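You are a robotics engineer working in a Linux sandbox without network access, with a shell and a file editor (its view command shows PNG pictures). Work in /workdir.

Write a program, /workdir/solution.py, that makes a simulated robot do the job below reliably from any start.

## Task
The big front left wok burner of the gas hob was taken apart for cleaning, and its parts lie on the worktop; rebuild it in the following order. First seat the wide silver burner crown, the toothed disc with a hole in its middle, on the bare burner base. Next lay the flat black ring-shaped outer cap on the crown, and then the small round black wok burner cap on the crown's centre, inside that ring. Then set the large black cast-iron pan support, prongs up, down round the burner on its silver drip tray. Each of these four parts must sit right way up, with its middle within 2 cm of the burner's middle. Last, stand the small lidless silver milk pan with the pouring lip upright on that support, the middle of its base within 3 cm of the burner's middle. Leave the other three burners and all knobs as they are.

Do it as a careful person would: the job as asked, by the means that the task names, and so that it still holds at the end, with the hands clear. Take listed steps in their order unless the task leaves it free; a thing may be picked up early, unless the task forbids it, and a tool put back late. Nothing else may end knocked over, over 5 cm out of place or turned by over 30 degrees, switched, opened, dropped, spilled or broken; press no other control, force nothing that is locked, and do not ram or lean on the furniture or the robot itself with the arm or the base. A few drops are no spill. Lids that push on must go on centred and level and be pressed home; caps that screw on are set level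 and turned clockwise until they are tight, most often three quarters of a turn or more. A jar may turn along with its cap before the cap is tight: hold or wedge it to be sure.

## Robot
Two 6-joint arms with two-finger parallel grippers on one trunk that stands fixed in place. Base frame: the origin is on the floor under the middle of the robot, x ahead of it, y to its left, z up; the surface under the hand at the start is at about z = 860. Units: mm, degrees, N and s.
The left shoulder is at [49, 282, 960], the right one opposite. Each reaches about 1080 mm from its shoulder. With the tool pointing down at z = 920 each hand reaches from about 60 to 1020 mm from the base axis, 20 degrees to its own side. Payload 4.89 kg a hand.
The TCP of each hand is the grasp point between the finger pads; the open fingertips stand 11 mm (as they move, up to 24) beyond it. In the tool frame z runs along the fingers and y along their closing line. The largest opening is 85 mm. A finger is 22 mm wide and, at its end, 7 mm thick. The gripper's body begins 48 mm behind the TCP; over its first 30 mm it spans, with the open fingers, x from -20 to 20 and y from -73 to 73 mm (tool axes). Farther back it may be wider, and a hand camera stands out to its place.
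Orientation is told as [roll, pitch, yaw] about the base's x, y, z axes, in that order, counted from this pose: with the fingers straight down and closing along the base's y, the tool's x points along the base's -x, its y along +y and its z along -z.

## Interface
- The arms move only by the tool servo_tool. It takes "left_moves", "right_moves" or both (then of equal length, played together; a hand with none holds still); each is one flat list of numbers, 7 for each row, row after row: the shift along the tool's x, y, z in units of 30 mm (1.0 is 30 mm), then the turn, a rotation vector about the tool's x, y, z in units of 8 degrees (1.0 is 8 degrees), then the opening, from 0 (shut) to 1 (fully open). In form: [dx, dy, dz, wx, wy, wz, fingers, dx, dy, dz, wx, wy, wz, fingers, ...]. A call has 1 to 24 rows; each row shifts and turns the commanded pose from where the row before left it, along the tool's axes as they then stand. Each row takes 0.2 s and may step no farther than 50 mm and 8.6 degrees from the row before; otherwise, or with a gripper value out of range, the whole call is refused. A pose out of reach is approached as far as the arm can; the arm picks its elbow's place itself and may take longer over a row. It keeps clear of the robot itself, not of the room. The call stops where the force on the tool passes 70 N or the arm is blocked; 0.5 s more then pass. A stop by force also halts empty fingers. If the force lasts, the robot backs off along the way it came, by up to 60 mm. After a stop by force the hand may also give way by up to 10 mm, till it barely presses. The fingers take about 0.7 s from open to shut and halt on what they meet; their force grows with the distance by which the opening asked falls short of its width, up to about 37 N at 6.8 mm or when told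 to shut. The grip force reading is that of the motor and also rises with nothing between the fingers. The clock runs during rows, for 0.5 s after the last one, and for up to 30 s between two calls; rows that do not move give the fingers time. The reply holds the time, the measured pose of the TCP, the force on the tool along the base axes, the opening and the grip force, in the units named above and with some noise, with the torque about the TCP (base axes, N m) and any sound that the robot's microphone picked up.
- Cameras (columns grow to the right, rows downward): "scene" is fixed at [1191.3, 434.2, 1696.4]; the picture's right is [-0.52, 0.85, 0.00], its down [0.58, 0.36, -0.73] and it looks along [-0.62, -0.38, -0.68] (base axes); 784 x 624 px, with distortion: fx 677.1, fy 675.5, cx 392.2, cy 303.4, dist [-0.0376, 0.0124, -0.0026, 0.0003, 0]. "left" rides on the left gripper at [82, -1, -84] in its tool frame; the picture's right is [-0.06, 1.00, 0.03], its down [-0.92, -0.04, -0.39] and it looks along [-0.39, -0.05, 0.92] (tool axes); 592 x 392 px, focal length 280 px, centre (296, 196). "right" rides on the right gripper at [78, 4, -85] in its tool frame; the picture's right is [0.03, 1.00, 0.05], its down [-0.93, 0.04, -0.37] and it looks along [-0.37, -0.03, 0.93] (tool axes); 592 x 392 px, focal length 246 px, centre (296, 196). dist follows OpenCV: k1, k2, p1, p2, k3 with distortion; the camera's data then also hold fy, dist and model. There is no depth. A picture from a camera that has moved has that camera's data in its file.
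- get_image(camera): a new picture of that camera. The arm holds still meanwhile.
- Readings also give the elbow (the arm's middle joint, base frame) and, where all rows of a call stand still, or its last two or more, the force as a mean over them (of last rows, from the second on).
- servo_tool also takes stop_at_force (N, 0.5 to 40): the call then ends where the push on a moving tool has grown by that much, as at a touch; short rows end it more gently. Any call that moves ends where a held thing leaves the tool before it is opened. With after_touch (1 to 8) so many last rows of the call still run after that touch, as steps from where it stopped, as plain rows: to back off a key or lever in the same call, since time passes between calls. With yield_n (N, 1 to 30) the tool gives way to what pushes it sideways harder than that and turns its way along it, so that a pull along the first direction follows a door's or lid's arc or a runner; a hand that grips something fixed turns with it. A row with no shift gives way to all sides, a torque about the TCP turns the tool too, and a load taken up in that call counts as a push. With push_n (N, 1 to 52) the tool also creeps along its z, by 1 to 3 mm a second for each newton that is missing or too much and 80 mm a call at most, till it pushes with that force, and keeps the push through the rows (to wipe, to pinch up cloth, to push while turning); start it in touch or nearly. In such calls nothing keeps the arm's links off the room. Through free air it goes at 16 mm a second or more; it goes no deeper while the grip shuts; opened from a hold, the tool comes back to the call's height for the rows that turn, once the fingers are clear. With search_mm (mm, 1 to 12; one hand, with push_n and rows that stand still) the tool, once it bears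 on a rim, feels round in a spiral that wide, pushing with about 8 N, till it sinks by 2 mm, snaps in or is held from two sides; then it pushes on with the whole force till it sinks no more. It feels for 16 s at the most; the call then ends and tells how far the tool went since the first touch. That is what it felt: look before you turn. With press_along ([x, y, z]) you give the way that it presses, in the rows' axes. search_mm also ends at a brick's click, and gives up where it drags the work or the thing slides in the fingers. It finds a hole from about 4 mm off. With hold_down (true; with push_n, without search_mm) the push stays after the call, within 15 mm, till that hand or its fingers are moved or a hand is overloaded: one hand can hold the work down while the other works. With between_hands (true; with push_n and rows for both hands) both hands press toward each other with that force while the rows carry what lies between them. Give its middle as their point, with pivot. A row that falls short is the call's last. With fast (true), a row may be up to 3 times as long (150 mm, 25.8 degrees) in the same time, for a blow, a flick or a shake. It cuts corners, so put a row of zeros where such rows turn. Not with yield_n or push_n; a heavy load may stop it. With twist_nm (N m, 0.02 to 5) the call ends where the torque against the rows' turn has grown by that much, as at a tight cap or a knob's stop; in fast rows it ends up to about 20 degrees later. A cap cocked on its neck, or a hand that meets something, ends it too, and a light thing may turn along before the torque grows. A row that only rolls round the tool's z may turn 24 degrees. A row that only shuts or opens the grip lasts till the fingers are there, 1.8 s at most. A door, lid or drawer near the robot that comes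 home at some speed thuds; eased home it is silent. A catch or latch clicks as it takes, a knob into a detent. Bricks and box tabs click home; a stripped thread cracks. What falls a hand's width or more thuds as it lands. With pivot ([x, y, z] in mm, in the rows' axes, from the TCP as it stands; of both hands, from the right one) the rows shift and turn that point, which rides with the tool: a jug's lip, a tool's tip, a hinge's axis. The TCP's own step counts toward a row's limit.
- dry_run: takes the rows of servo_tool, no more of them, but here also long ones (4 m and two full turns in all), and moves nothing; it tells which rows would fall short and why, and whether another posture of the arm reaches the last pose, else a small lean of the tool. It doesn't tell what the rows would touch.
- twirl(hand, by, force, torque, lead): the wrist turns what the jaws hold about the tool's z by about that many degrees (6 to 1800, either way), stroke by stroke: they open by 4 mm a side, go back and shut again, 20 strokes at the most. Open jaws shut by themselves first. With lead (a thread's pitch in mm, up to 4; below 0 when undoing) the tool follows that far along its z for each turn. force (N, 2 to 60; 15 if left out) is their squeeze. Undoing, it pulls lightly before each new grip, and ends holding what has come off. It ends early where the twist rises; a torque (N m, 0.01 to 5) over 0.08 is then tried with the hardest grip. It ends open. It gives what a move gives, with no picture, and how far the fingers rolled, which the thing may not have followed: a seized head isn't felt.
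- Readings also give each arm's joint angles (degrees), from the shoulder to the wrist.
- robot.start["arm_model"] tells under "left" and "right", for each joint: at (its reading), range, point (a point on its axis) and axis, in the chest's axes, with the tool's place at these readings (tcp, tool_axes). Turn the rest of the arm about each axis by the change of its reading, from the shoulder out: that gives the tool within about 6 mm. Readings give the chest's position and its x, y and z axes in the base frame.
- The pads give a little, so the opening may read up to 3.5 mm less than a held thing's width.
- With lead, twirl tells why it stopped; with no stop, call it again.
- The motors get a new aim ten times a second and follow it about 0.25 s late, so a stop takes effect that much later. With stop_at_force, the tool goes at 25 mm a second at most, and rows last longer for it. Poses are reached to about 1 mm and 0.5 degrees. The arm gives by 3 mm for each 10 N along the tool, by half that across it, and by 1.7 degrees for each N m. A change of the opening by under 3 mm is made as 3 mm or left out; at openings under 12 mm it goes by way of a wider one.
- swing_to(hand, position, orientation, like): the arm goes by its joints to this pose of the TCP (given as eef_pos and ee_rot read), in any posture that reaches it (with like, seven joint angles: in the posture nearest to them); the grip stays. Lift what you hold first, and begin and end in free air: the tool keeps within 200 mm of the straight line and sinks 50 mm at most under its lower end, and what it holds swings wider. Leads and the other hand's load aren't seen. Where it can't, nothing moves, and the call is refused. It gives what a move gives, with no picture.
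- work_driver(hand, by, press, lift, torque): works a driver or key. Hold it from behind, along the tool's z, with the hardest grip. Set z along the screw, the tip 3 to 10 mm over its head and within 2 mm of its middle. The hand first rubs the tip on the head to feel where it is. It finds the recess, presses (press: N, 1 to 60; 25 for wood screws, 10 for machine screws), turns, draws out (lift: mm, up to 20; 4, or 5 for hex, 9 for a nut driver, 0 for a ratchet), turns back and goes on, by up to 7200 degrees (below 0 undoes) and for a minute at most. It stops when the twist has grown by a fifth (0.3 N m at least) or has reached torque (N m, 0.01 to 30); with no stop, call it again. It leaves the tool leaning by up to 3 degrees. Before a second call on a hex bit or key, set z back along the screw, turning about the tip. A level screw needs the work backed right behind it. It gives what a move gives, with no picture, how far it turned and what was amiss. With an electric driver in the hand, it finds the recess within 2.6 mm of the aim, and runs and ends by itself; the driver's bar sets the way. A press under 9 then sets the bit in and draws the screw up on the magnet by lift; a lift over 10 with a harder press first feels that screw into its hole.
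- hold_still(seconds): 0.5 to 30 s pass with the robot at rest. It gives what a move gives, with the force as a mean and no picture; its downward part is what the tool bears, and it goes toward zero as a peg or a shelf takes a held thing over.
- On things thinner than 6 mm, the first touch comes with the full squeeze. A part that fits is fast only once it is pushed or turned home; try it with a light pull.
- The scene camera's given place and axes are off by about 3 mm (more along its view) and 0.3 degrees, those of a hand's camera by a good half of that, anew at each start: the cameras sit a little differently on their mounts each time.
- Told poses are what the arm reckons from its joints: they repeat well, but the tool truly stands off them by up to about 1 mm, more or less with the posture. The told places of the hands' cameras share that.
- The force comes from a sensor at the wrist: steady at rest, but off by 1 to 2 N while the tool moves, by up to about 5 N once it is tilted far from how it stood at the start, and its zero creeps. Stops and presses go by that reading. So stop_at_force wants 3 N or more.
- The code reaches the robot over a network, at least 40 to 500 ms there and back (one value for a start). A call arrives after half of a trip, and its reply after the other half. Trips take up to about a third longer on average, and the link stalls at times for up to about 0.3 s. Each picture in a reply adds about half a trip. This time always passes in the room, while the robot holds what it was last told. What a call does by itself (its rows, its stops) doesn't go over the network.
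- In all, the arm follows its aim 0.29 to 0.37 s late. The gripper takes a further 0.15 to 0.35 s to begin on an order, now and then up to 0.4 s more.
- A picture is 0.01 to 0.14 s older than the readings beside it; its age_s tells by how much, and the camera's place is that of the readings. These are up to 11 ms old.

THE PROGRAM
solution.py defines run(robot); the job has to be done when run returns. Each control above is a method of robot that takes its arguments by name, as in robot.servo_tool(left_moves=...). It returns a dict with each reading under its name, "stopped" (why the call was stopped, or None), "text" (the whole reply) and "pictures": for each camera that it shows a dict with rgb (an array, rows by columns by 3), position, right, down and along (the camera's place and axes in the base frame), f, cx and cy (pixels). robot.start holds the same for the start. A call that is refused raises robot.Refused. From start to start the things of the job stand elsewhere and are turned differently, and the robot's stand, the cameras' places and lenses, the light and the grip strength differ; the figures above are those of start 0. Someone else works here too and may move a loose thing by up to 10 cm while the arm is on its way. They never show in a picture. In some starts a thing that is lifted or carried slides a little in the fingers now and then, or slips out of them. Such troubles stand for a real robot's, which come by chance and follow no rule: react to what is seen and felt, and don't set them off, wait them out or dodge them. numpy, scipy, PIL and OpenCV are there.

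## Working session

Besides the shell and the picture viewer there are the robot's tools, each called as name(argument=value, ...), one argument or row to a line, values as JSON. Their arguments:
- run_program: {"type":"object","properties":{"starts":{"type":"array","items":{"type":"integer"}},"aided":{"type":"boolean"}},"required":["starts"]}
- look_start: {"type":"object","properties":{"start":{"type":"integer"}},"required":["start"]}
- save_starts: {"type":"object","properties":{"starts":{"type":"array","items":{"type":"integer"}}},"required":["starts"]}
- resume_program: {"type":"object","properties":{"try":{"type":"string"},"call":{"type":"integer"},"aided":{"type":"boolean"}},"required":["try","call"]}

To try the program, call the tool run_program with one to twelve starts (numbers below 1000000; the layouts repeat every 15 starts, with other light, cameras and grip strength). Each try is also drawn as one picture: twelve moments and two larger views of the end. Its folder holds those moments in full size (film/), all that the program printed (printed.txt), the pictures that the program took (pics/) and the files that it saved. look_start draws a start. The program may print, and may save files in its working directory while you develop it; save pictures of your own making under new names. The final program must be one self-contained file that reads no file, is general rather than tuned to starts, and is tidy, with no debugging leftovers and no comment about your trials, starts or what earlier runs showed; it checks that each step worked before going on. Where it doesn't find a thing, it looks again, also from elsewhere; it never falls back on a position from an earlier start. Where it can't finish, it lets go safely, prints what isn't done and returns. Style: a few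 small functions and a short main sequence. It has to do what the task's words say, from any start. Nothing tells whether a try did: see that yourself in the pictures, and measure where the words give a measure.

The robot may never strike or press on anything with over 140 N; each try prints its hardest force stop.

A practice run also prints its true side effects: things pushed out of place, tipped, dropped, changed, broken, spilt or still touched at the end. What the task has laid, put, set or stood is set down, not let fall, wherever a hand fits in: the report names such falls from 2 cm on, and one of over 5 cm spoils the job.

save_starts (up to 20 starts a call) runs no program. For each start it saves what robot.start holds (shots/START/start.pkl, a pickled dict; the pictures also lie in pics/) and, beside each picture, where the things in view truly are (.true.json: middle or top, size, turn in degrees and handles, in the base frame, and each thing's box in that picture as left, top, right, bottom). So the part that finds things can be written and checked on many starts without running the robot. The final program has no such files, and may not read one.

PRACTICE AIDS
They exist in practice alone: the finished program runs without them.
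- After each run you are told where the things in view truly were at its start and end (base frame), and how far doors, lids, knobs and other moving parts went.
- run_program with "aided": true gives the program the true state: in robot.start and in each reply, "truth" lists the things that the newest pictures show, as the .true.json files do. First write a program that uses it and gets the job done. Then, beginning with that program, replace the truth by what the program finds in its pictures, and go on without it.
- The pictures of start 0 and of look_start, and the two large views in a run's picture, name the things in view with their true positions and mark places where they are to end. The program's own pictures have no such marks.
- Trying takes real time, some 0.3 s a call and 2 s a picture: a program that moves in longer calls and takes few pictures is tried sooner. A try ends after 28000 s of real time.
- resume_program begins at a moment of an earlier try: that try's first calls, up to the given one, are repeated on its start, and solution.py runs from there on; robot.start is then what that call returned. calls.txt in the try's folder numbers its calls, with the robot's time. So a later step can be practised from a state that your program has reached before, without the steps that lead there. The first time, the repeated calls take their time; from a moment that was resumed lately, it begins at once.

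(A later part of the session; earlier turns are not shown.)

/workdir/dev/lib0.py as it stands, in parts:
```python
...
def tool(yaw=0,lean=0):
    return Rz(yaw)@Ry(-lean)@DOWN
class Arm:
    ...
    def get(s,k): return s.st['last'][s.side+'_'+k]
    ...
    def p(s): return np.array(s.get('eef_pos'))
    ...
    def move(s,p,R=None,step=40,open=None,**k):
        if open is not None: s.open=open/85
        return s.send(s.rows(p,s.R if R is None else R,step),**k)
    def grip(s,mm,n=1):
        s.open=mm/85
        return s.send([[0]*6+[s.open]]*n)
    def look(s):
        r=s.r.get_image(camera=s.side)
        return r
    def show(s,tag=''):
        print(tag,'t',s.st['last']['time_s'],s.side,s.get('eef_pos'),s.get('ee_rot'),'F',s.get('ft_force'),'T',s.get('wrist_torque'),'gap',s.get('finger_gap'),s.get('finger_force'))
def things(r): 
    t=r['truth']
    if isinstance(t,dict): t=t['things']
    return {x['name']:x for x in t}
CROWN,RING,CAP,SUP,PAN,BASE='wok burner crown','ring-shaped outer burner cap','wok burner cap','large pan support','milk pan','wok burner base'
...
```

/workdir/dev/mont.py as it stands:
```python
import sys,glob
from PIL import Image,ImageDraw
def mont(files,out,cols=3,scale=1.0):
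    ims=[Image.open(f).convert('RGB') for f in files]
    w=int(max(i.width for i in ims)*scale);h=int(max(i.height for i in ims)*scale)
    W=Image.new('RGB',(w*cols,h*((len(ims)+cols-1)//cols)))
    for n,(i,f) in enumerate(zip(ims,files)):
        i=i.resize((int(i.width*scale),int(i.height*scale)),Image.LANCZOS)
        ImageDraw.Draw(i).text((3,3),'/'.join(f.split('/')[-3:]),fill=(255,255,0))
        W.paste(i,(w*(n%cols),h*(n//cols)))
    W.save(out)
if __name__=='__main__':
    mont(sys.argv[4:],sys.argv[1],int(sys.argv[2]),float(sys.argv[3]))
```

View /workdir/pics/m.png

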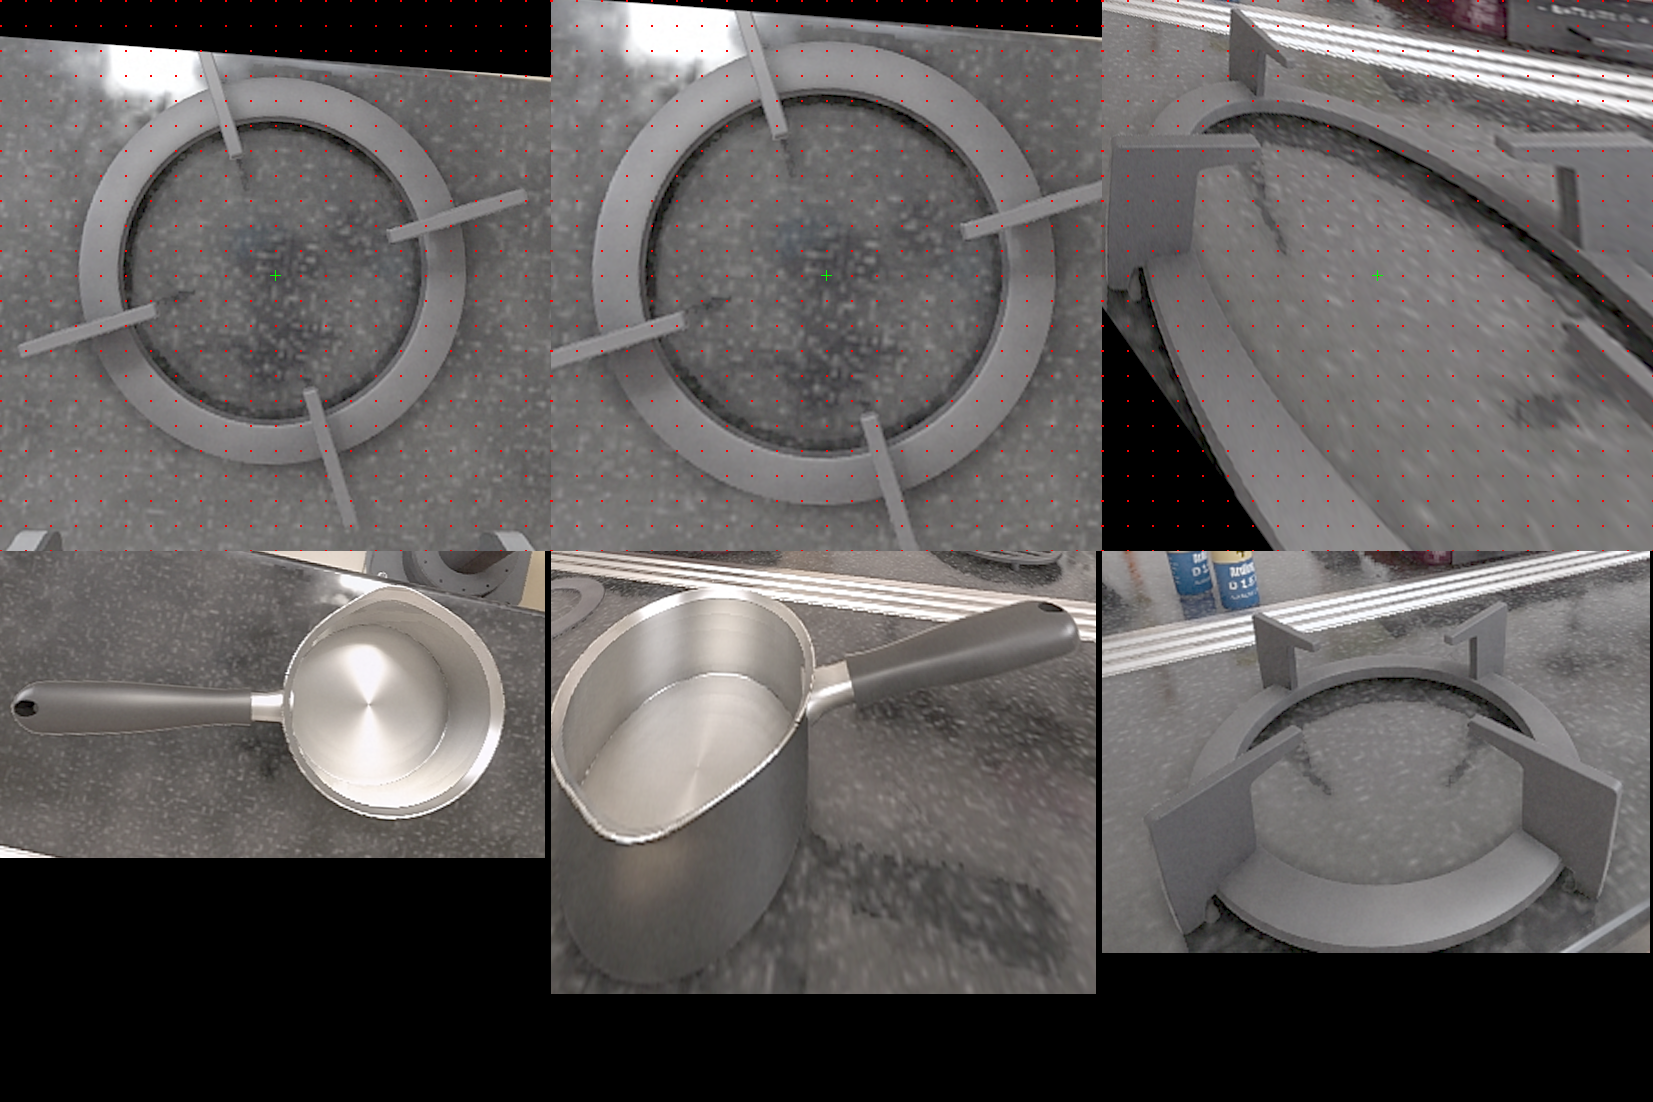

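View /workdir/pics/m2.png

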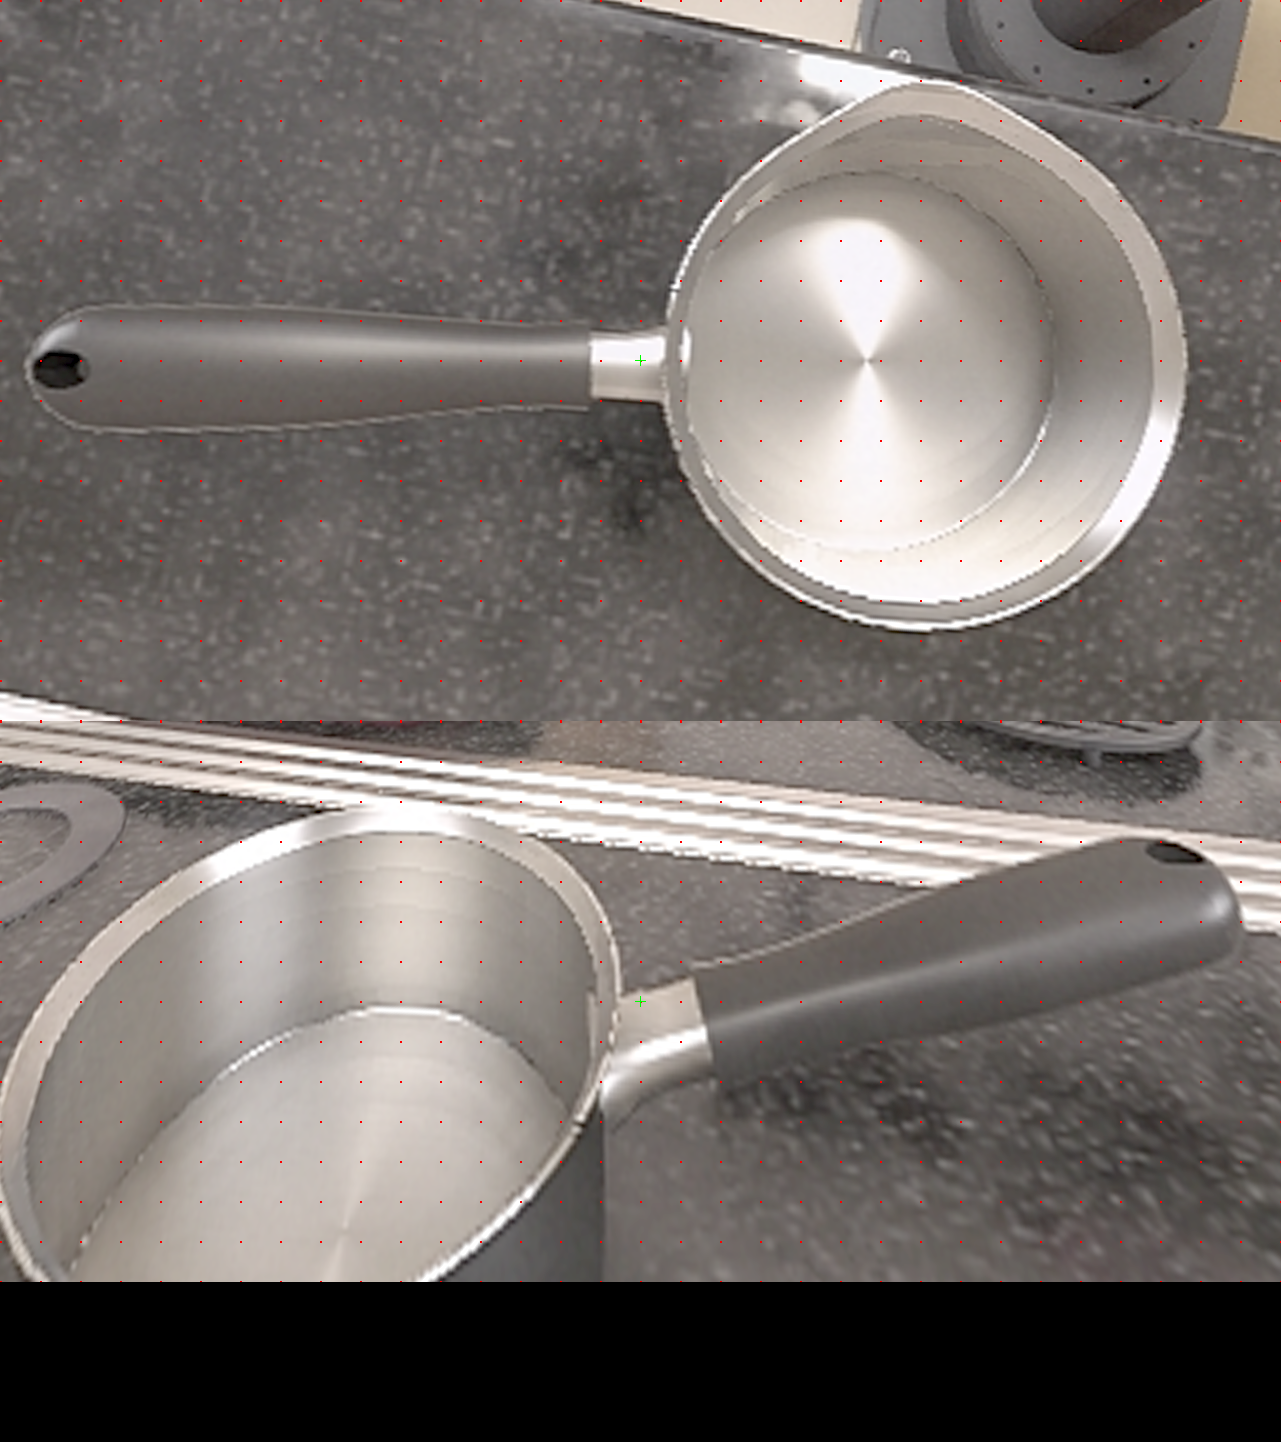

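```bash
cd /workdir; cat >> dev/lib0.py <<'E'
def dirv(a): return np.array([np.cos(np.radians(a)),np.sin(np.radians(a)),0])
UP=np.array([0,0,1.])
def tr(r,*names):
    T=things(r)
    for n in names:
        if n in T: t=T[n]; print('    TRUE',n,t.get('centre'),t.get('yaw'),'tilt',t.get('tilt'),t.get('foot_top_z'))
E
cat > dev/e2.py <<'E'
def run(robot):
    st={'last':robot.start}
    L=Arm(robot,'left',st); Rr=Arm(robot,'right',st)
    T=things(robot.start)
    Rr.move([450,-450,1150],tool())
    z0=T[CROWN]['foot_top_z'][0]
    L.move([590,90,z0+40],tool())
    for g in [85,70,60,45,35,24,12,0]:
        L.grip(g); L.move([590,90,z0+30],tool())
        L.move([590,90,z0+5],tool(),step=1.1,stop_at_force=4); L.show('touch %d'%g)
        L.move([590,90,z0+30],tool())
    L.move([590,90,z0+100],tool())
    B=np.array(T[BASE]['top']); C=np.array(T[CROWN]['centre']); C[2]=z0
    # internal grip
    L.move(C+UP*70,tool(-20)); L.grip(0)
    L.move(C+UP*(10+22),tool(-20),step=5,stop_at_force=6); L.show('in hole')
    r=L.grip(30); L.show('opened'); tr(r,CROWN)
    r=L.move(C+UP*(40+22),tool(-20),step=5); L.show('lifted'); tr(r,CROWN)
    r=robot.hold_still(seconds=1); st['last']=r; L.show('hold'); tr(L.look(),CROWN)
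    r=L.move(C+UP*(10+22),tool(-20),step=5,stop_at_force=6); L.show('down'); tr(r,CROWN)
    L.grip(0); L.move(C+UP*70,tool(-20))
    R=tool(70); d=dirv(-20)
    L.move(C-d*35.5+UP*70,R,open=62)
    L.move(C-d*35.5+UP*(8+20),R,step=5,stop_at_force=6); L.show('pinch pos')
    r=L.grip(0); L.show('pinched'); tr(L.look(),CROWN)
    r=L.move(C-d*35.5+UP*(160),R,step=20); L.show('lifted'); tr(r,CROWN)
    r=robot.hold_still(seconds=1); st['last']=r; L.show('hold'); tr(L.look(),CROWN)
    r=L.move(B-d*35.5+UP*(28+50),R); L.show('above'); tr(L.look(),CROWN)
    r=L.move(B-d*35.5+UP*(28+15),R); L.show('above'); tr(r,CROWN)
    r=L.move(B-d*35.5+UP*(28-10),R,step=1.5,stop_at_force=6); L.show('down'); tr(L.look(),CROWN); print(r['text'])
    r=L.grip(56); tr(r,CROWN)
    r=L.move(B-d*35.5+UP*(28+50),R); tr(L.look(),CROWN)
    G=np.array(T[RING]['centre']); G[2]=z0
    d=dirv(-45); R=tool(45)
    L.move(G-d*47+UP*150,R,open=45)
    L.move(G-d*47+UP*35,R)
    L.move(G-d*47+UP*10,R,step=1.1,stop_at_force=4); L.show('touch')
    L.move(L.p+UP*2.0,R); L.show('up')
    r=L.grip(0); L.show('pinched'); tr(L.look(),RING)
    h=L.p[2]-z0
    r=L.move(G-d*47+UP*(180),R,step=20); L.show('lifted'); tr(r,RING)
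    r=robot.hold_still(seconds=1); st['last']=r; L.show('hold'); tr(L.look(),RING)
    R=tool(70); d=dirv(-20)
    r=L.move(B-d*47+UP*(20+h+50),R); L.show('above'); tr(L.look(),RING)
    r=L.move(B-d*47+UP*(20+h+15),R); L.show('above'); tr(r,RING)
    r=L.move(B-d*47+UP*(20+h-5),R,step=1,stop_at_force=4); L.show('down'); tr(L.look(),RING,CROWN)
    r=L.grip(34); tr(r,RING,CROWN)
    r=L.move(B-d*47+UP*(20+h+50),R); tr(L.look(),RING,CROWN)
E
cat dev/lib0.py dev/e2.py > solution.py
```

```text
(no output)
```

run_program(
  starts=[0],
  aided=true,
)

```text
start 0: the program ran to its end; ended at 118 s after 77 calls; force stops 0; side effects: none; picture: runs/003_start0/film.png
truly, at the start (base frame, mm): wok burner crown middle [454.0, 104.0, 874.0], turned 91.0 degrees; wok burner base top [876.0, 67.0, 930.0], turned -96.0 degrees; ring-shaped outer burner cap middle [581.0, -158.0, 862.0], turned 73.0 degrees; wok burner head top [454.0, 104.0, 880.0], turned 91.0 degrees; wok burner cap middle [418.0, -177.0, 864.0], turned 114.0 degrees; large pan support middle [540.0, 337.0, 888.0], turned -118.0 degrees; wok burner drip tray top [876.0, 67.0, 918.0], turned -96.0 degrees; milk pan middle [462.0, -460.0, 909.0], turned -84.0 degrees; wok burner top [540.0, 337.0, 915.0], turned -117.0 degrees; battery middle [794.0, 347.0, 891.0], turned -68.0 degrees; back right burner knob middle [756.0, -206.0, 939.0], turned to 0.0 degrees (shut 0.0, open 180.0); back left burner knob middle [763.0, -146.0, 939.0], turned to 0.0 degrees (shut 0.0, open 180.0); battery drawer middle [791.0, 88.0, 876.0], slid to 0.0 (shut 0.0, open 82.0); small burner knob middle [750.0, -267.0, 939.0], turned to 0.0 degrees (shut 0.0, open 180.0); back right burner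 knob top middle [756.0, -206.0, 926.0], slid to -0.0 (shut 0.0, open 3.0); back left burner knob top middle [763.0, -146.0, 926.0], slid to -0.0 (shut 0.0, open 3.0)
truly, at the end (base frame, mm): wok burner crown middle [876.0, 66.0, 944.0], turned 65.0 degrees; wok burner base top [875.0, 67.0, 930.0], turned -96.0 degrees; ring-shaped outer burner cap middle [875.0, 67.0, 950.0], turned 98.0 degrees; wok burner head top [876.0, 66.0, 950.0], turned 65.0 degrees; wok burner cap middle [418.0, -177.0, 864.0], turned 114.0 degrees; large pan support middle [540.0, 337.0, 888.0], turned -118.0 degrees; wok burner drip tray top [875.0, 67.0, 918.0], turned -96.0 degrees; milk pan middle [462.0, -460.0, 909.0], turned -84.0 degrees; wok burner top [540.0, 337.0, 915.0], turned -117.0 degrees; battery drawer middle [791.0, 88.0, 876.0], slid to 0.0 (shut 0.0, open 82.0); wok burner knob middle [769.0, -85.0, 939.0], turned to -0.0 degrees (shut 0.0, open 180.0); wok burner knob top middle [769.0, -85.0, 926.0], slid to -0.0 (shut 0.0, open 3.0); back left burner knob middle [763.0, -146.0, 939.0], turned to 0.0 degrees (shut 0.0, open 180.0); back left burner knob top middle [763.0, -146.0, 926.0], slid to -0.0 (shut 0.0, open 3.0); gas hob middle [984.0, -108.0, 899.0], turned -96.0 degrees; burner cap middle [1114.0, 56.0, 943.0], turned -96.0 degrees
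truly, parts that move: back right burner knob turns from 0 (shut) to 180 (open) degrees: 0 at the start, 0 to 0 on the way, 0 at the end; back left burner knob turns from 0 (shut) to 180 (open) degrees: 0 at the start, 0 to 0 on the way, 0 at the end; battery drawer slides from 0 (shut) to 82 (open) mm: 0 at the start, 0 to 0 on the way, 0 at the end; small burner knob turns from 0 (shut) to 180 (open) degrees: 0 at the start, 0 to 0 on the way, 0 at the end; back right burner knob top slides from 0 (shut) to 3 (open) mm: -0 at the start, -0 to -0 on the way, -0 at the end; back left burner knob top slides from 0 (shut) to 3 (open) mm: -0 at the start, -0 to -0 on the way, -0 at the end; wok burner knob turns from 0 (shut) to 180 (open) degrees: 0 at the start, 0 to 0 on the way, -0 at the end; wok burner knob top slides from 0 (shut) to 3 (open) mm: -0 at the start, -0 to -0 on the way, -0 at the end
0.0], [0.0, 0.0, 1.0]]
stopped in row 5 (left hand): the force on the tool changed by as much as was asked; the commanded pose now lies on the row's line, as far along as the tool got
    TRUE wok burner crown [876.0, 66.0, 944.0] 65.0 tilt 0 [930.0, 958.0]
    TRUE wok burner crown [876.0, 66.0, 944.0] 65.0 tilt 0 [930.0, 958.0]
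STOP stopped in row 16 (left hand): the force on the tool changed by as much as was asked; the commanded pose now lies on the row's line, as far along as the tool got
touch t 102.4 left [547.4, -125.1, 881.7] [0.0, -0.1, 44.8] F [0.2, -0.6, 2.2] T [0.08, 0.01, -0.01] gap 45.2 0.0
up t 103.4 left [547.6, -124.9, 883.5] [0.1, 0.4, 45.3] F [0.1, -0.2, 0.5] T [0.05, 0.03, 0.02] gap 45.2 0.1
pinched t 104.9 left [547.6, -124.9, 883.7] [0.1, 0.4, 45.3] F [-0.3, 0.1, 2.0] T [0.1, 0.05, 0.02] gap 25.5 36.6
    TRUE ring-shaped outer burner cap [581.0, -159.0, 862.0] 72.0 tilt 0 [860.0, 864.0]
lifted t 107.4 left [547.0, -124.6, 1039.5] [0.1, -0.2, 44.8] F [0.2, -0.1, -0.5] T [0.06, 0.07, -0.01] gap 25.5 37.0
    TRUE ring-shaped outer burner cap [580.0, -159.0, 1018.0] 72.0 tilt 0 [1015.0, 1021.0]
hold t 109.0 left [547.1, -124.7, 1039.7] [0.1, -0.2, 44.8] F [0.1, 0.3, -0.4] T [0.01, 0.05, -0.01] gap 25.5 37.1
    TRUE ring-shaped outer burner cap [580.0, -159.0, 1018.0] 72.0 tilt 0 [1015.0, 1021.0]
above t 111.7 left [831.7, 83.3, 1023.8] [-0.2, 0.2, 70.2] F [0.0, -0.4, -0.4] T [0.08, 0.04, -0.02] gap 25.5 36.2
    TRUE ring-shaped outer burner cap [876.0, 67.0, 1002.0] 97.0 tilt 0 [999.0, 1004.0]
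above t 112.8 left [831.6, 83.3, 988.6] [-0.2, 0.0, 70.1] F [0.7, 0.4, -0.3] T [-0.02, 0.12, 0.01] gap 25.5 36.3
    TRUE ring-shaped outer burner cap [876.0, 66.0, 967.0] 97.0 tilt 0 [964.0, 970.0]
STOP stopped in row 11 (left hand): the force on the tool changed by as much as was asked; the commanded pose now lies on the row's line, as far along as the tool got
down t 115.5 left [831.2, 83.2, 981.9] [-0.2, -0.2, 70.1] F [0.6, -0.1, 1.3] T [0.04, 0.09, 0.02] gap 25.5 36.3
    TRUE ring-shaped outer burner cap [875.0, 67.0, 961.0] 97.0 tilt 1 [958.0, 964.0]
    TRUE wok burner crown [876.0, 66.0, 944.0] 65.0 tilt 0 [930.0, 958.0]
    TRUE ring-shaped outer burner cap [875.0, 67.0, 950.0] 98.0 tilt 0 [947.0, 952.0]
    TRUE wok burner crown [876.0, 66.0, 944.0] 65.0 tilt 0 [930.0, 958.0]
    TRUE ring-shaped outer burner cap [875.0, 67.0, 950.0] 98.0 tilt 0 [947.0, 952.0]
    TRUE wok burner crown [876.0, 66.0, 944.0] 65.0 tilt 0 [930.0, 958.0]
```

```bash
cd /workdir; grep -v '^STOP\|^left_\|^right_\|^chest' runs/003_start0/printed.txt | head -42;  python3 dev/mont.py pics/m.png 3 1 $(ls runs/003_start0/pics/*_left.png | tail -9)
```

```text
touch 85 t 11.1 left [590.4, 90.1, 870.5] [0.0, 0.0, 0.1] F [0.6, 0.1, 1.6] T [-0.05, 0.08, 0.02] gap 85.3 0.1
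touch 70 t 18.2 left [590.2, 90.4, 876.0] [0.0, 0.0, 0.2] F [0.4, 0.3, 1.0] T [-0.08, 0.03, 0.02] gap 70.4 0.7
touch 60 t 24.7 left [589.5, 89.9, 878.6] [0.0, 0.0, 0.2] F [0.1, 0.0, 1.8] T [-0.01, 0.02, 0.0] gap 60.5 0.3
touch 45 t 30.8 left [590.2, 90.0, 881.5] [0.0, 0.0, 0.2] F [0.3, -0.3, 1.4] T [0.03, -0.01, 0.02] gap 45.2 0.1
touch 35 t 36.5 left [590.2, 89.9, 882.7] [0.0, 0.0, 0.2] F [0.4, 0.0, 1.9] T [-0.01, 0.05, 0.01] gap 35.4 0.1
touch 24 t 42.0 left [589.8, 90.1, 883.6] [0.0, 0.1, 0.2] F [0.9, -0.7, 2.1] T [0.1, 0.13, 0.01] gap 24.5 0.1
touch 12 t 47.6 left [589.9, 90.1, 884.1] [0.0, 0.1, 0.2] F [0.3, 0.5, 1.1] T [-0.07, 0.05, 0.0] gap 12.2 0.1
touch 0 t 53.4 left [590.1, 90.1, 883.8] [-0.1, 0.1, -0.2] F [-0.3, 0.2, 2.1] T [0.0, -0.03, 0.01] gap 0.0 26.4
in hole t 60.4 left [454.2, 104.9, 891.9] [-0.1, 0.0, -20.2] F [0.4, -0.1, 0.8] T [0.03, 0.02, 0.01] gap 0.0 26.5
opened t 66.1 left [454.2, 104.7, 892.6] [-0.1, 0.0, -20.2] F [0.1, 0.1, 3.3] T [0.01, 0.04, 0.02] gap 28.9 0.1
    TRUE wok burner crown [454.0, 104.0, 874.0] 92.0 tilt 0 [860.0, 888.0]
lifted t 69.2 left [453.2, 104.6, 921.2] [-0.1, -0.1, -19.7] F [0.5, 0.1, 0.7] T [-0.03, 0.07, 0.01] gap 30.3 0.2
    TRUE wok burner crown [450.0, 104.0, 874.0] 93.0 tilt 0 [860.0, 888.0]
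hold t 70.8 left [453.2, 104.6, 921.2] [-0.1, -0.1, -19.7] F [0.5, 0.3, 0.7] T [-0.05, 0.07, 0.01] gap 30.3 0.0
    TRUE wok burner crown [450.0, 104.0, 874.0] 93.0 tilt 0 [860.0, 888.0]
down t 72.6 left [454.5, 104.1, 907.3] [0.3, 0.0, -20.1] F [0.8, 0.1, 2.1] T [-0.03, 0.07, 0.01] gap 30.3 0.0
    TRUE wok burner crown [450.0, 104.0, 874.0] 93.0 tilt 0 [860.0, 888.0]
pinch pos t 80.5 left [421.4, 115.9, 901.8] [0.0, -0.2, 70.1] F [-0.3, 0.3, 1.6] T [-0.03, 0.02, 0.01] gap 61.9 0.1
pinched t 82.4 left [421.6, 115.2, 907.8] [-0.3, 0.0, 70.1] F [-2.0, 0.5, 14.8] T [-0.01, -0.1, 0.06] gap 5.4 35.1
    TRUE wok burner crown [454.0, 118.0, 874.0] 92.0 tilt 0 [860.0, 888.0]
lifted t 84.5 left [420.4, 116.2, 1014.0] [0.3, 0.0, 70.1] F [0.7, -0.1, -1.6] T [0.05, 0.17, 0.0] gap 3.7 33.5
    TRUE wok burner crown [450.0, 104.0, 978.0] 64.0 tilt 5 [957.0, 998.0]
hold t 86.1 left [420.5, 116.1, 1013.9] [0.3, 0.0, 70.1] F [0.6, -0.5, -1.7] T [0.1, 0.15, -0.01] gap 3.7 33.2
    TRUE wok burner crown [450.0, 104.0, 977.0] 64.0 tilt 5 [957.0, 998.0]
above t 89.2 left [841.7, 77.0, 1009.5] [0.1, 0.0, 69.6] F [0.0, 0.4, -1.1] T [-0.04, 0.05, 0.0] gap 3.7 32.8
    TRUE wok burner crown [871.0, 65.0, 972.0] 64.0 tilt 5 [952.0, 993.0]
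above t 90.3 left [843.6, 78.9, 977.7] [-0.7, -0.1, 70.2] F [0.0, -0.4, 9.9] T [-0.01, 0.03, 0.0] gap 3.7 33.6
    TRUE wok burner crown [875.0, 67.0, 944.0] 65.0 tilt 0 [930.0, 958.0]
down t 91.8 left [843.6, 79.1, 977.7] [-0.9, -0.1, 70.2] F [0.4, 0.1, 1.5] T [-0.02, 0.06, 0.02] gap 3.7 33.8
    TRUE wok burner crown [875.0, 67.0, 944.0] 65.0 tilt 0 [930.0, 958.0]
time_s: 91.8
left joints allow a turn about the tool's z of: [260.0, -90.0]
stopped in row 5 (left hand): the force on the tool changed by as much as was asked; the commanded pose now lies on the row's line, as far along as the tool got
    TRUE wok burner crown [876.0, 66.0, 944.0] 65.0 tilt 0 [930.0, 958.0]
    TRUE wok burner crown [876.0, 66.0, 944.0] 65.0 tilt 0 [930.0, 958.0]
touch t 102.4 left [547.4, -125.1, 881.7] [0.0, -0.1, 44.8] F [0.2, -0.6, 2.2] T [0.08, 0.01, -0.01] gap 45.2 0.0
up t 103.4 left [547.6, -124.9, 883.5] [0.1, 0.4, 45.3] F [0.1, -0.2, 0.5] T [0.05, 0.03, 0.02] gap 45.2 0.1
pinched t 104.9 left [547.6, -124.9, 883.7] [0.1, 0.4, 45.3] F [-0.3, 0.1, 2.0] T [0.1, 0.05, 0.02] gap 25.5 36.6
    TRUE ring-shaped outer burner cap [581.0, -159.0, 862.0] 72.0 tilt 0 [860.0, 864.0]
lifted t 107.4 left [547.0, -124.6, 1039.5] [0.1, -0.2, 44.8] F [0.2, -0.1, -0.5] T [0.06, 0.07, -0.01] gap 25.5 37.0
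    TRUE ring-shaped outer burner cap [580.0, -159.0, 1018.0] 72.0 tilt 0 [1015.0, 1021.0]
hold t 109.0 left [547.1, -124.7, 1039.7] [0.1, -0.2, 44.8] F [0.1, 0.3, -0.4] T [0.01, 0.05, -0.01] gap 25.5 37.1
```

View /workdir/pics/m.png

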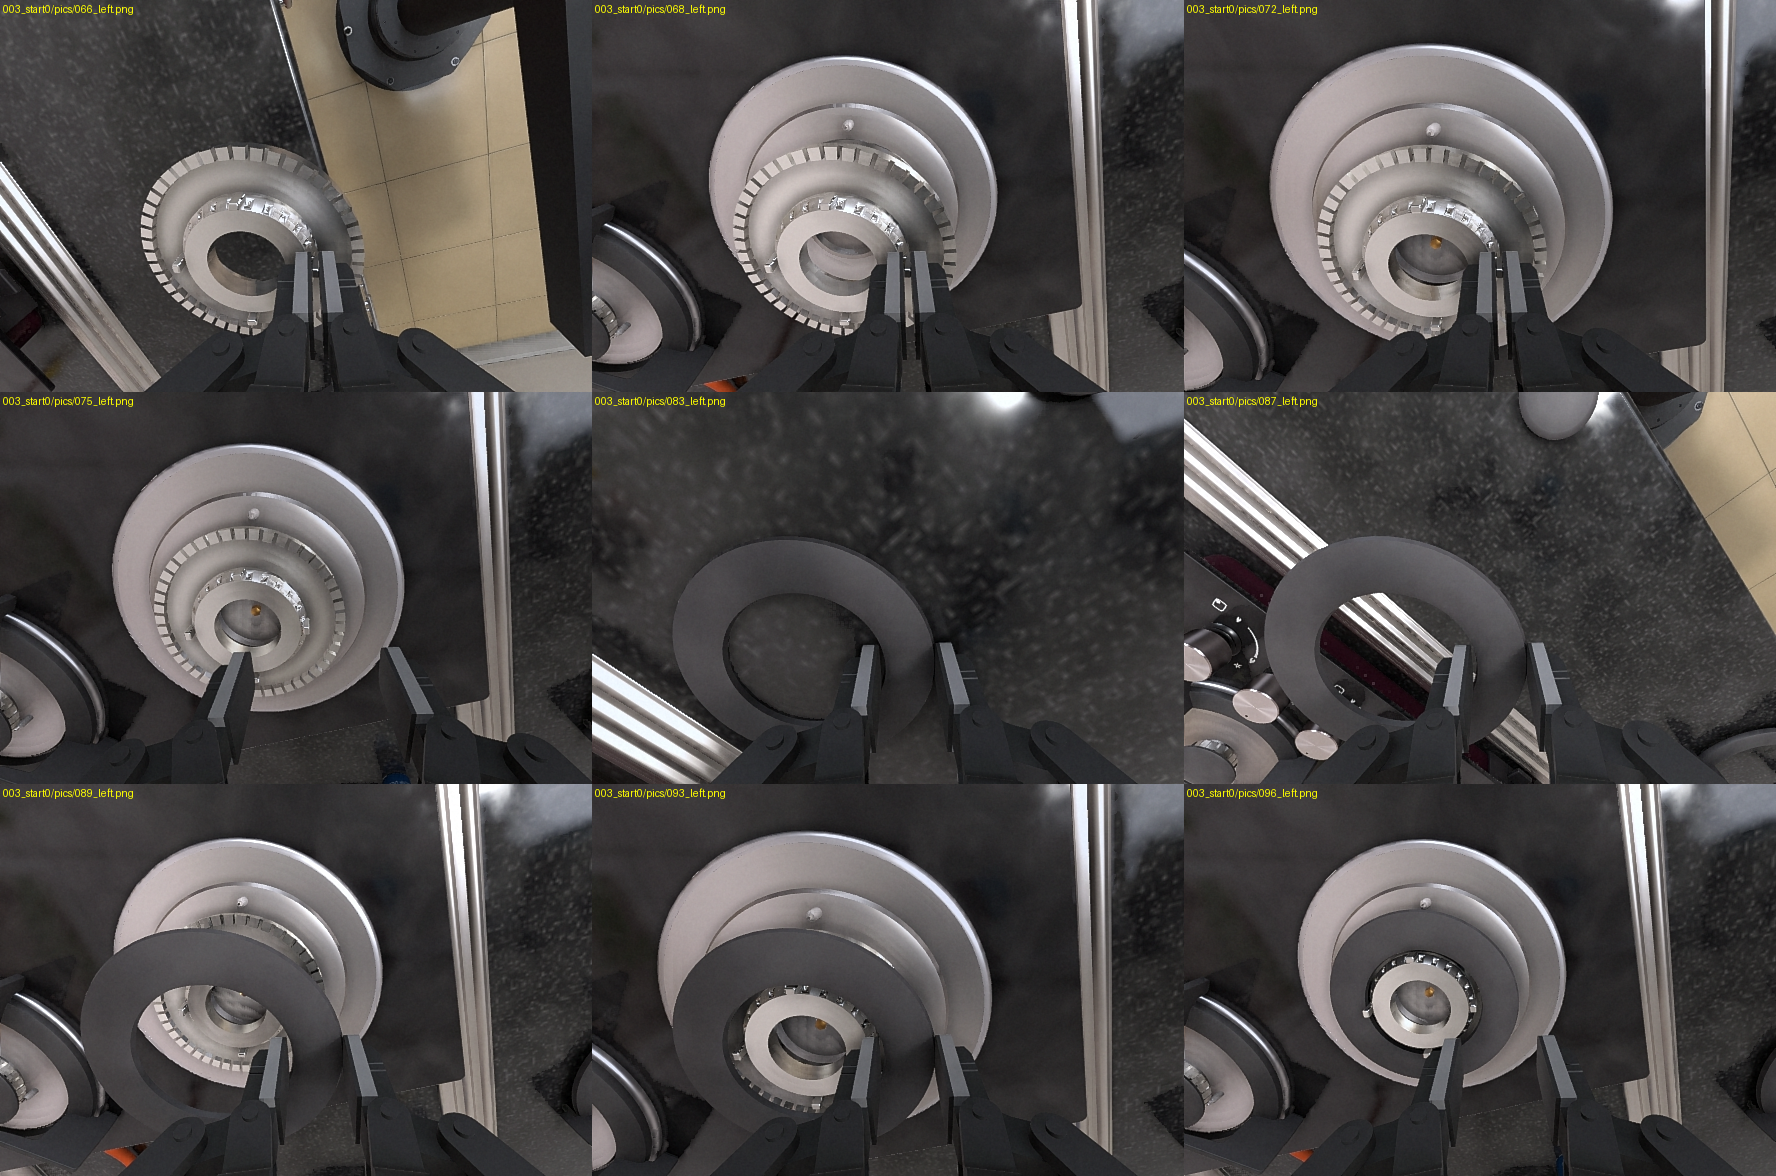

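```bash
cd /workdir; tail -3 runs/003_start0/calls.txt | cut -c1-200; cat > dev/e3.py <<'E'
def run(robot):
    r=robot.hold_still(seconds=0.5)
    st={'last':r}
    L=Arm(robot,'left',st); Rr=Arm(robot,'right',st)
    z0=860; B=np.array([875.6,66.5,930])
    def hold(a,n):
        r=robot.hold_still(seconds=1); st['last']=r; a.show('hold'); tr(a.look(),n)
    L.move(L.p+UP*30)
    K=np.array([418,-177,z0]); R=tool(-50,10)
    L.move(K+UP*120,R,open=80); hold(L,CAP)
    tipv=lambda R,t: -R[:,2]*t
    L.move(K+UP*20+tipv(R,18.6),R,open=72)
    L.move(K+UP*3.5+tipv(R,18.6),R,step=2,stop_at_force=4); L.show('at')
    L.grip(0); L.show('pinched'); tr(L.look(),CAP)
    L.move(K+UP*150,R,step=20); hold(L,CAP)
    R=tool(-20-45,10)
    L.move(B+UP*(24+3.5+20)+tipv(R,18.6),R); hold(L,CAP)
    L.move(B+UP*(24+3.5-10)+tipv(R,18.6),R,step=1.3,stop_at_force=4); L.show('down'); tr(L.look(),CAP,RING)
    L.grip(70); L.move(L.p+UP*50); tr(L.look(),CAP,RING,CROWN)
    S=np.array([540,337,z0]); d=dirv(17); R=tool(17)
    L.move(S-d*84+UP*150,R,open=35); hold(L,SUP)
    L.move(S-d*84+UP*90,R)
    L.move(S-d*84+UP*(22+24),R,step=5,stop_at_force=6); L.show('at')
    L.grip(0); L.show('pinched'); tr(L.look(),SUP)
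    L.move(S-d*84+UP*(46+30),R,step=10); hold(L,SUP)
    L.move(S-d*84+UP*(46+125),R,step=20); hold(L,SUP)
    d=dirv(-20); R=tool(-20)
    L.move(B-d*84+UP*(46+55),R); hold(L,SUP)
    L.move(B-d*84+UP*(46-25),R,step=4,stop_at_force=10); L.show('down'); tr(L.look(),SUP)
    L.grip(25); L.move(L.p+UP*80); tr(L.look(),SUP,CAP,RING,CROWN)
    L.move([600,450,1150],tool())
    d=dirv(96); P=np.array([462,-460,z0])+d*76+dirv(6)*2
    R=tool(96,30)
    G=P-d*105+UP*61
    Rr.move(G+UP*120,R,open=55); hold(Rr,PAN)
    Rr.move(G+tipv(R,50),R)
    Rr.move(G+tipv(R,3),R,step=5,stop_at_force=6); Rr.show('at')
    Rr.grip(0); Rr.show('pinched'); tr(Rr.look(),PAN)
    Rr.move(G+tipv(R,3)+UP*30,R,step=10); hold(Rr,PAN)
    Rr.move(G+tipv(R,3)+UP*150,R,step=20); hold(Rr,PAN)
    d=dirv(30); R=tool(30,30); G=B-d*105+UP*(61+43)
    Rr.move(G+tipv(R,3)+UP*37,R,step=30); hold(Rr,PAN)
    Rr.move(G+tipv(R,3)-UP*20,R,step=4,stop_at_force=7); Rr.show('down'); tr(Rr.look(),PAN)
    Rr.grip(55); Rr.move(Rr.p+tipv(R,50)); tr(Rr.look(),PAN,SUP)
    Rr.move([550,-300,1150],tool())
    tr(robot.get_image(camera='scene'),PAN,SUP)
E
cat dev/lib0.py dev/e3.py > solution.py
```

```text
75 117.0 s servo_tool
76 118.1 s servo_tool
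77 118.2 s get_image
```

resume_program(
  try="003_start0",
  call=77,
  aided=true,
)

```text
start 0: the program ran to its end; ended at 214 s after 65 calls; force stops 0; side effects: milk pan tipped; picture: runs/004_start0/film.png
truly, at the start (base frame, mm): wok burner crown middle [454.0, 104.0, 874.0], turned 91.0 degrees; wok burner base top [876.0, 67.0, 930.0], turned -96.0 degrees; ring-shaped outer burner cap middle [581.0, -158.0, 862.0], turned 73.0 degrees; wok burner head top [454.0, 104.0, 880.0], turned 91.0 degrees; wok burner cap middle [418.0, -177.0, 864.0], turned 114.0 degrees; large pan support middle [540.0, 337.0, 888.0], turned -118.0 degrees; wok burner drip tray top [876.0, 67.0, 918.0], turned -96.0 degrees; milk pan middle [462.0, -460.0, 909.0], turned -84.0 degrees; wok burner top [540.0, 337.0, 915.0], turned -117.0 degrees; battery middle [794.0, 347.0, 891.0], turned -68.0 degrees; back right burner knob middle [756.0, -206.0, 939.0], turned to 0.0 degrees (shut 0.0, open 180.0); back left burner knob middle [763.0, -146.0, 939.0], turned to 0.0 degrees (shut 0.0, open 180.0); battery drawer middle [791.0, 88.0, 876.0], slid to 0.0 (shut 0.0, open 82.0); small burner knob middle [750.0, -267.0, 939.0], turned to 0.0 degrees (shut 0.0, open 180.0); back right burner knob top middle [756.0, -206.0, 926.0], slid to -0.0 (shut 0.0, open 3.0); back left burner knob top middle [763.0, -146.0, 926.0], slid to -0.0 (shut 0.0, open 3.0)
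truly, at the end (base frame, mm): wok burner crown middle [876.0, 67.0, 944.0], turned 65.0 degrees; wok burner base top [875.0, 67.0, 930.0], turned -96.0 degrees; ring-shaped outer burner cap middle [878.0, 68.0, 950.0], turned 97.0 degrees; wok burner head top [876.0, 67.0, 950.0], turned 65.0 degrees; wok burner cap middle [876.0, 68.0, 954.0], turned 105.0 degrees; large pan support middle [515.0, 330.0, 888.0], turned -118.0 degrees; wok burner drip tray top [875.0, 67.0, 918.0], turned -96.0 degrees; milk pan middle [618.0, -89.0, 900.0], turned -125.0 degrees; wok burner top [515.0, 330.0, 915.0], turned -117.0 degrees; small burner knob middle [750.0, -267.0, 939.0], turned to 0.0 degrees (shut 0.0, open 180.0); small burner knob top middle [750.0, -267.0, 926.0], slid to -0.0 (shut 0.0, open 3.0); back right burner knob middle [756.0, -206.0, 939.0], turned to -0.0 degrees (shut 0.0, open 180.0); back right burner knob top middle [756.0, -206.0, 926.0], slid to -0.0 (shut 0.0, open 3.0); back left burner knob middle [763.0, -146.0, 939.0], turned to 0.0 degrees (shut 0.0, open 180.0); battery middle [794.0, 347.0, 891.0], turned -68.0 degrees; back left burner knob top middle [763.0, -146.0, 926.0], slid to -0.0 (shut 0.0, open 3.0)
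truly, parts that move: back right burner knob turns from 0 (shut) to 180 (open) degrees: 0 at the start, 0 to 0 on the way, -0 at the end; back left burner knob turns from 0 (shut) to 180 (open) degrees: 0 at the start, 0 to 0 on the way, 0 at the end; battery drawer slides from 0 (shut) to 82 (open) mm: 0 at the start, 0 to 0 on the way, 0 at the end; small burner knob turns from 0 (shut) to 180 (open) degrees: 0 at the start, 0 to 0 on the way, 0 at the end; back right burner knob top slides from 0 (shut) to 3 (open) mm: -0 at the start, -0 to -0 on the way, -0 at the end; back left burner knob top slides from 0 (shut) to 3 (open) mm: -0 at the start, -0 to -0 on the way, -0 at the end; wok burner knob turns from 0 (shut) to 180 (open) degrees: 0 at the start, 0 to 0 on the way, -0 at the end; wok burner knob top slides from 0 (shut) to 3 (open) mm: -0 at the start, -0 to -0 on the way, -0 at the end
 T [0.0, -0.03, 0.0] gap 0.0 26.1
    TRUE large pan support [515.0, 330.0, 888.0] -118.0 tilt 0 [860.0, 916.0]
hold t 169.3 left [795.9, 95.1, 1031.5] [0.2, -0.2, -20.0] F [0.7, -0.3, 0.6] T [0.05, 0.1, -0.01] gap 0.0 26.1
    TRUE large pan support [515.0, 330.0, 888.0] -118.0 tilt 0 [860.0, 916.0]
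down t 174.4 left [796.4, 95.2, 952.2] [-0.2, 0.2, -20.0] F [0.6, 0.0, 0.6] T [0.03, 0.08, 0.02] gap 0.0 26.2
    TRUE large pan support [515.0, 330.0, 888.0] -118.0 tilt 0 [860.0, 916.0]
    TRUE large pan support [515.0, 330.0, 888.0] -118.0 tilt 0 [860.0, 916.0]
    TRUE wok burner cap [875.0, 65.0, 957.0] 105.0 tilt 5 [949.0, 966.0]
    TRUE ring-shaped outer burner cap [875.0, 67.0, 950.0] 98.0 tilt 0 [947.0, 952.0]
    TRUE wok burner crown [876.0, 66.0, 944.0] 65.0 tilt 0 [930.0, 958.0]
hold t 185.1 right [466.8, -489.0, 1041.0] [-0.2, -30.2, 96.1] F [1.5, 0.0, 1.0] T [-0.07, 0.21, 0.12] gap 55.1 0.0
    TRUE milk pan [462.0, -460.0, 909.0] -84.0 tilt 0 [860.0, 958.0]
at t 189.3 right [467.1, -490.1, 923.9] [-0.4, -29.8, 96.3] F [0.8, -0.7, 0.8] T [0.05, 0.12, 0.07] gap 55.1 0.0
pinched t 190.8 right [467.0, -490.2, 923.9] [-0.5, -29.7, 96.2] F [1.1, -0.7, 0.8] T [-0.02, 0.11, 0.09] gap 24.8 36.2
    TRUE milk pan [461.0, -460.0, 909.0] -85.0 tilt 0 [860.0, 958.0]
hold t 193.9 right [467.2, -490.3, 953.5] [0.1, -30.0, 96.0] F [1.4, -0.2, -3.8] T [-0.25, 0.17, 0.09] gap 24.8 37.1
    TRUE milk pan [461.0, -461.0, 939.0] -84.0 tilt 1 [887.0, 990.0]
hold t 197.8 right [467.7, -489.5, 1072.7] [0.1, -30.0, 96.0] F [1.1, -0.7, -4.1] T [-0.16, 0.15, 0.09] gap 24.8 36.8
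    TRUE milk pan [461.0, -460.0, 1054.0] -84.0 tilt 5 [992.0, 1115.0]
hold t 204.3 right [784.1, 12.3, 1072.6] [0.5, -29.7, 29.8] F [0.8, -1.7, -4.2] T [0.08, 0.33, 0.14] gap 24.8 36.4
    TRUE milk pan [808.0, 30.0, 1053.0] -150.0 tilt 5 [991.0, 1116.0]
STOP stopped in row 13 (right hand): the force on the tool changed by as much as was asked; the commanded pose now lies on the row's line, as far along as the tool got
down t 207.7 right [782.9, 13.2, 1035.1] [-0.4, -30.9, 30.2] F [0.5, -0.6, -2.0] T [0.06, 0.07, 0.06] gap 24.8 36.5
    TRUE milk pan [808.0, 31.0, 1017.0] -150.0 tilt 4 [957.0, 1076.0]
    TRUE milk pan [618.0, -89.0, 900.0] -125.0 tilt 40 [763.0, 1037.0]
    TRUE large pan support [515.0, 330.0, 888.0] -118.0 tilt 0 [860.0, 916.0]
    TRUE milk pan [618.0, -89.0, 900.0] -125.0 tilt 40 [763.0, 1037.0]
    TRUE large pan support [515.0, 330.0, 888.0] -118.0 tilt 0 [860.0, 916.0]
```

```bash
cd /workdir; grep -v '^left_\|^right_\|^chest' runs/004_start0/printed.txt | head -24 | cut -c1-170;  python3 dev/mont.py pics/m.png 3 0.8 $(ls runs/004_start0/pics/*_left.png | head -9)
```

```text
hold t 125.7 left [418.8, -178.6, 980.8] [0.1, -9.6, -49.9] F [0.7, 1.0, 1.1] T [-0.11, 0.12, -0.01] gap 79.9 0.0
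    TRUE wok burner cap [418.0, -177.0, 864.0] 114.0 tilt 0 [860.0, 869.0]
at t 129.7 left [416.4, -174.3, 882.3] [0.0, -10.1, -49.8] F [0.1, 0.7, 0.6] T [-0.11, 0.01, -0.01] gap 72.1 0.0
pinched t 131.7 left [416.4, -174.4, 882.5] [0.1, -10.1, -49.9] F [0.3, 0.4, 3.6] T [-0.03, 0.0, 0.01] gap 59.8 36.9
    TRUE wok burner cap [418.0, -177.0, 865.0] 114.0 tilt 0 [860.0, 869.0]
hold t 135.6 left [417.8, -176.9, 1009.3] [0.0, -10.1, -49.8] F [-0.1, 0.3, -0.2] T [-0.02, -0.01, 0.0] gap 59.8 36.3
    TRUE wok burner cap [419.0, -180.0, 991.0] 114.0 tilt 0 [987.0, 996.0]
hold t 140.6 left [875.4, 66.9, 994.6] [-0.1, -10.0, -65.4] F [0.5, 1.2, 0.0] T [-0.16, 0.05, 0.01] gap 59.5 36.1
    TRUE wok burner cap [876.0, 63.0, 976.0] 104.0 tilt 0 [971.0, 981.0]
STOP stopped in row 18 (left hand): the force on the tool changed by as much as was asked; the commanded pose now lies on the row's line, as far along as the tool got
down t 144.9 left [874.6, 68.4, 977.4] [-0.2, -10.0, -64.9] F [0.2, 0.4, 1.7] T [-0.04, 0.03, 0.02] gap 59.5 36.5
    TRUE wok burner cap [876.0, 65.0, 959.0] 104.0 tilt 1 [954.0, 964.0]
    TRUE ring-shaped outer burner cap [875.0, 67.0, 950.0] 98.0 tilt 0 [947.0, 952.0]
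    TRUE wok burner cap [875.0, 65.0, 957.0] 105.0 tilt 5 [949.0, 966.0]
    TRUE ring-shaped outer burner cap [875.0, 67.0, 950.0] 98.0 tilt 0 [947.0, 952.0]
    TRUE wok burner crown [876.0, 66.0, 944.0] 65.0 tilt 0 [930.0, 958.0]
hold t 152.6 left [459.6, 312.4, 1009.9] [0.1, -0.1, 16.9] F [0.6, 0.0, 0.4] T [0.02, 0.08, 0.01] gap 35.7 0.0
    TRUE large pan support [540.0, 337.0, 888.0] -118.0 tilt 0 [860.0, 915.0]
at t 156.4 left [460.2, 312.3, 906.0] [0.1, -0.1, 16.9] F [-0.3, 0.3, 1.4] T [-0.04, -0.04, 0.01] gap 35.7 0.1
pinched t 158.0 left [460.0, 312.6, 905.9] [-0.3, -0.2, 17.1] F [-0.1, 1.1, 0.7] T [0.04, -0.06, 0.14] gap 5.4 36.1
    TRUE large pan support [540.0, 337.0, 888.0] -118.0 tilt 0 [860.0, 916.0]
hold t 161.2 left [458.7, 312.6, 935.3] [0.2, 0.5, 17.1] F [0.3, 0.3, -4.6] T [-0.16, 0.42, -0.01] gap 5.4 35.2
    TRUE large pan support [538.0, 336.0, 904.0] -118.0 tilt 9 [856.0, 952.0]
STOP stopped in row 5 (left hand): the held thing left the tool; the commanded pose is now the measured one
```

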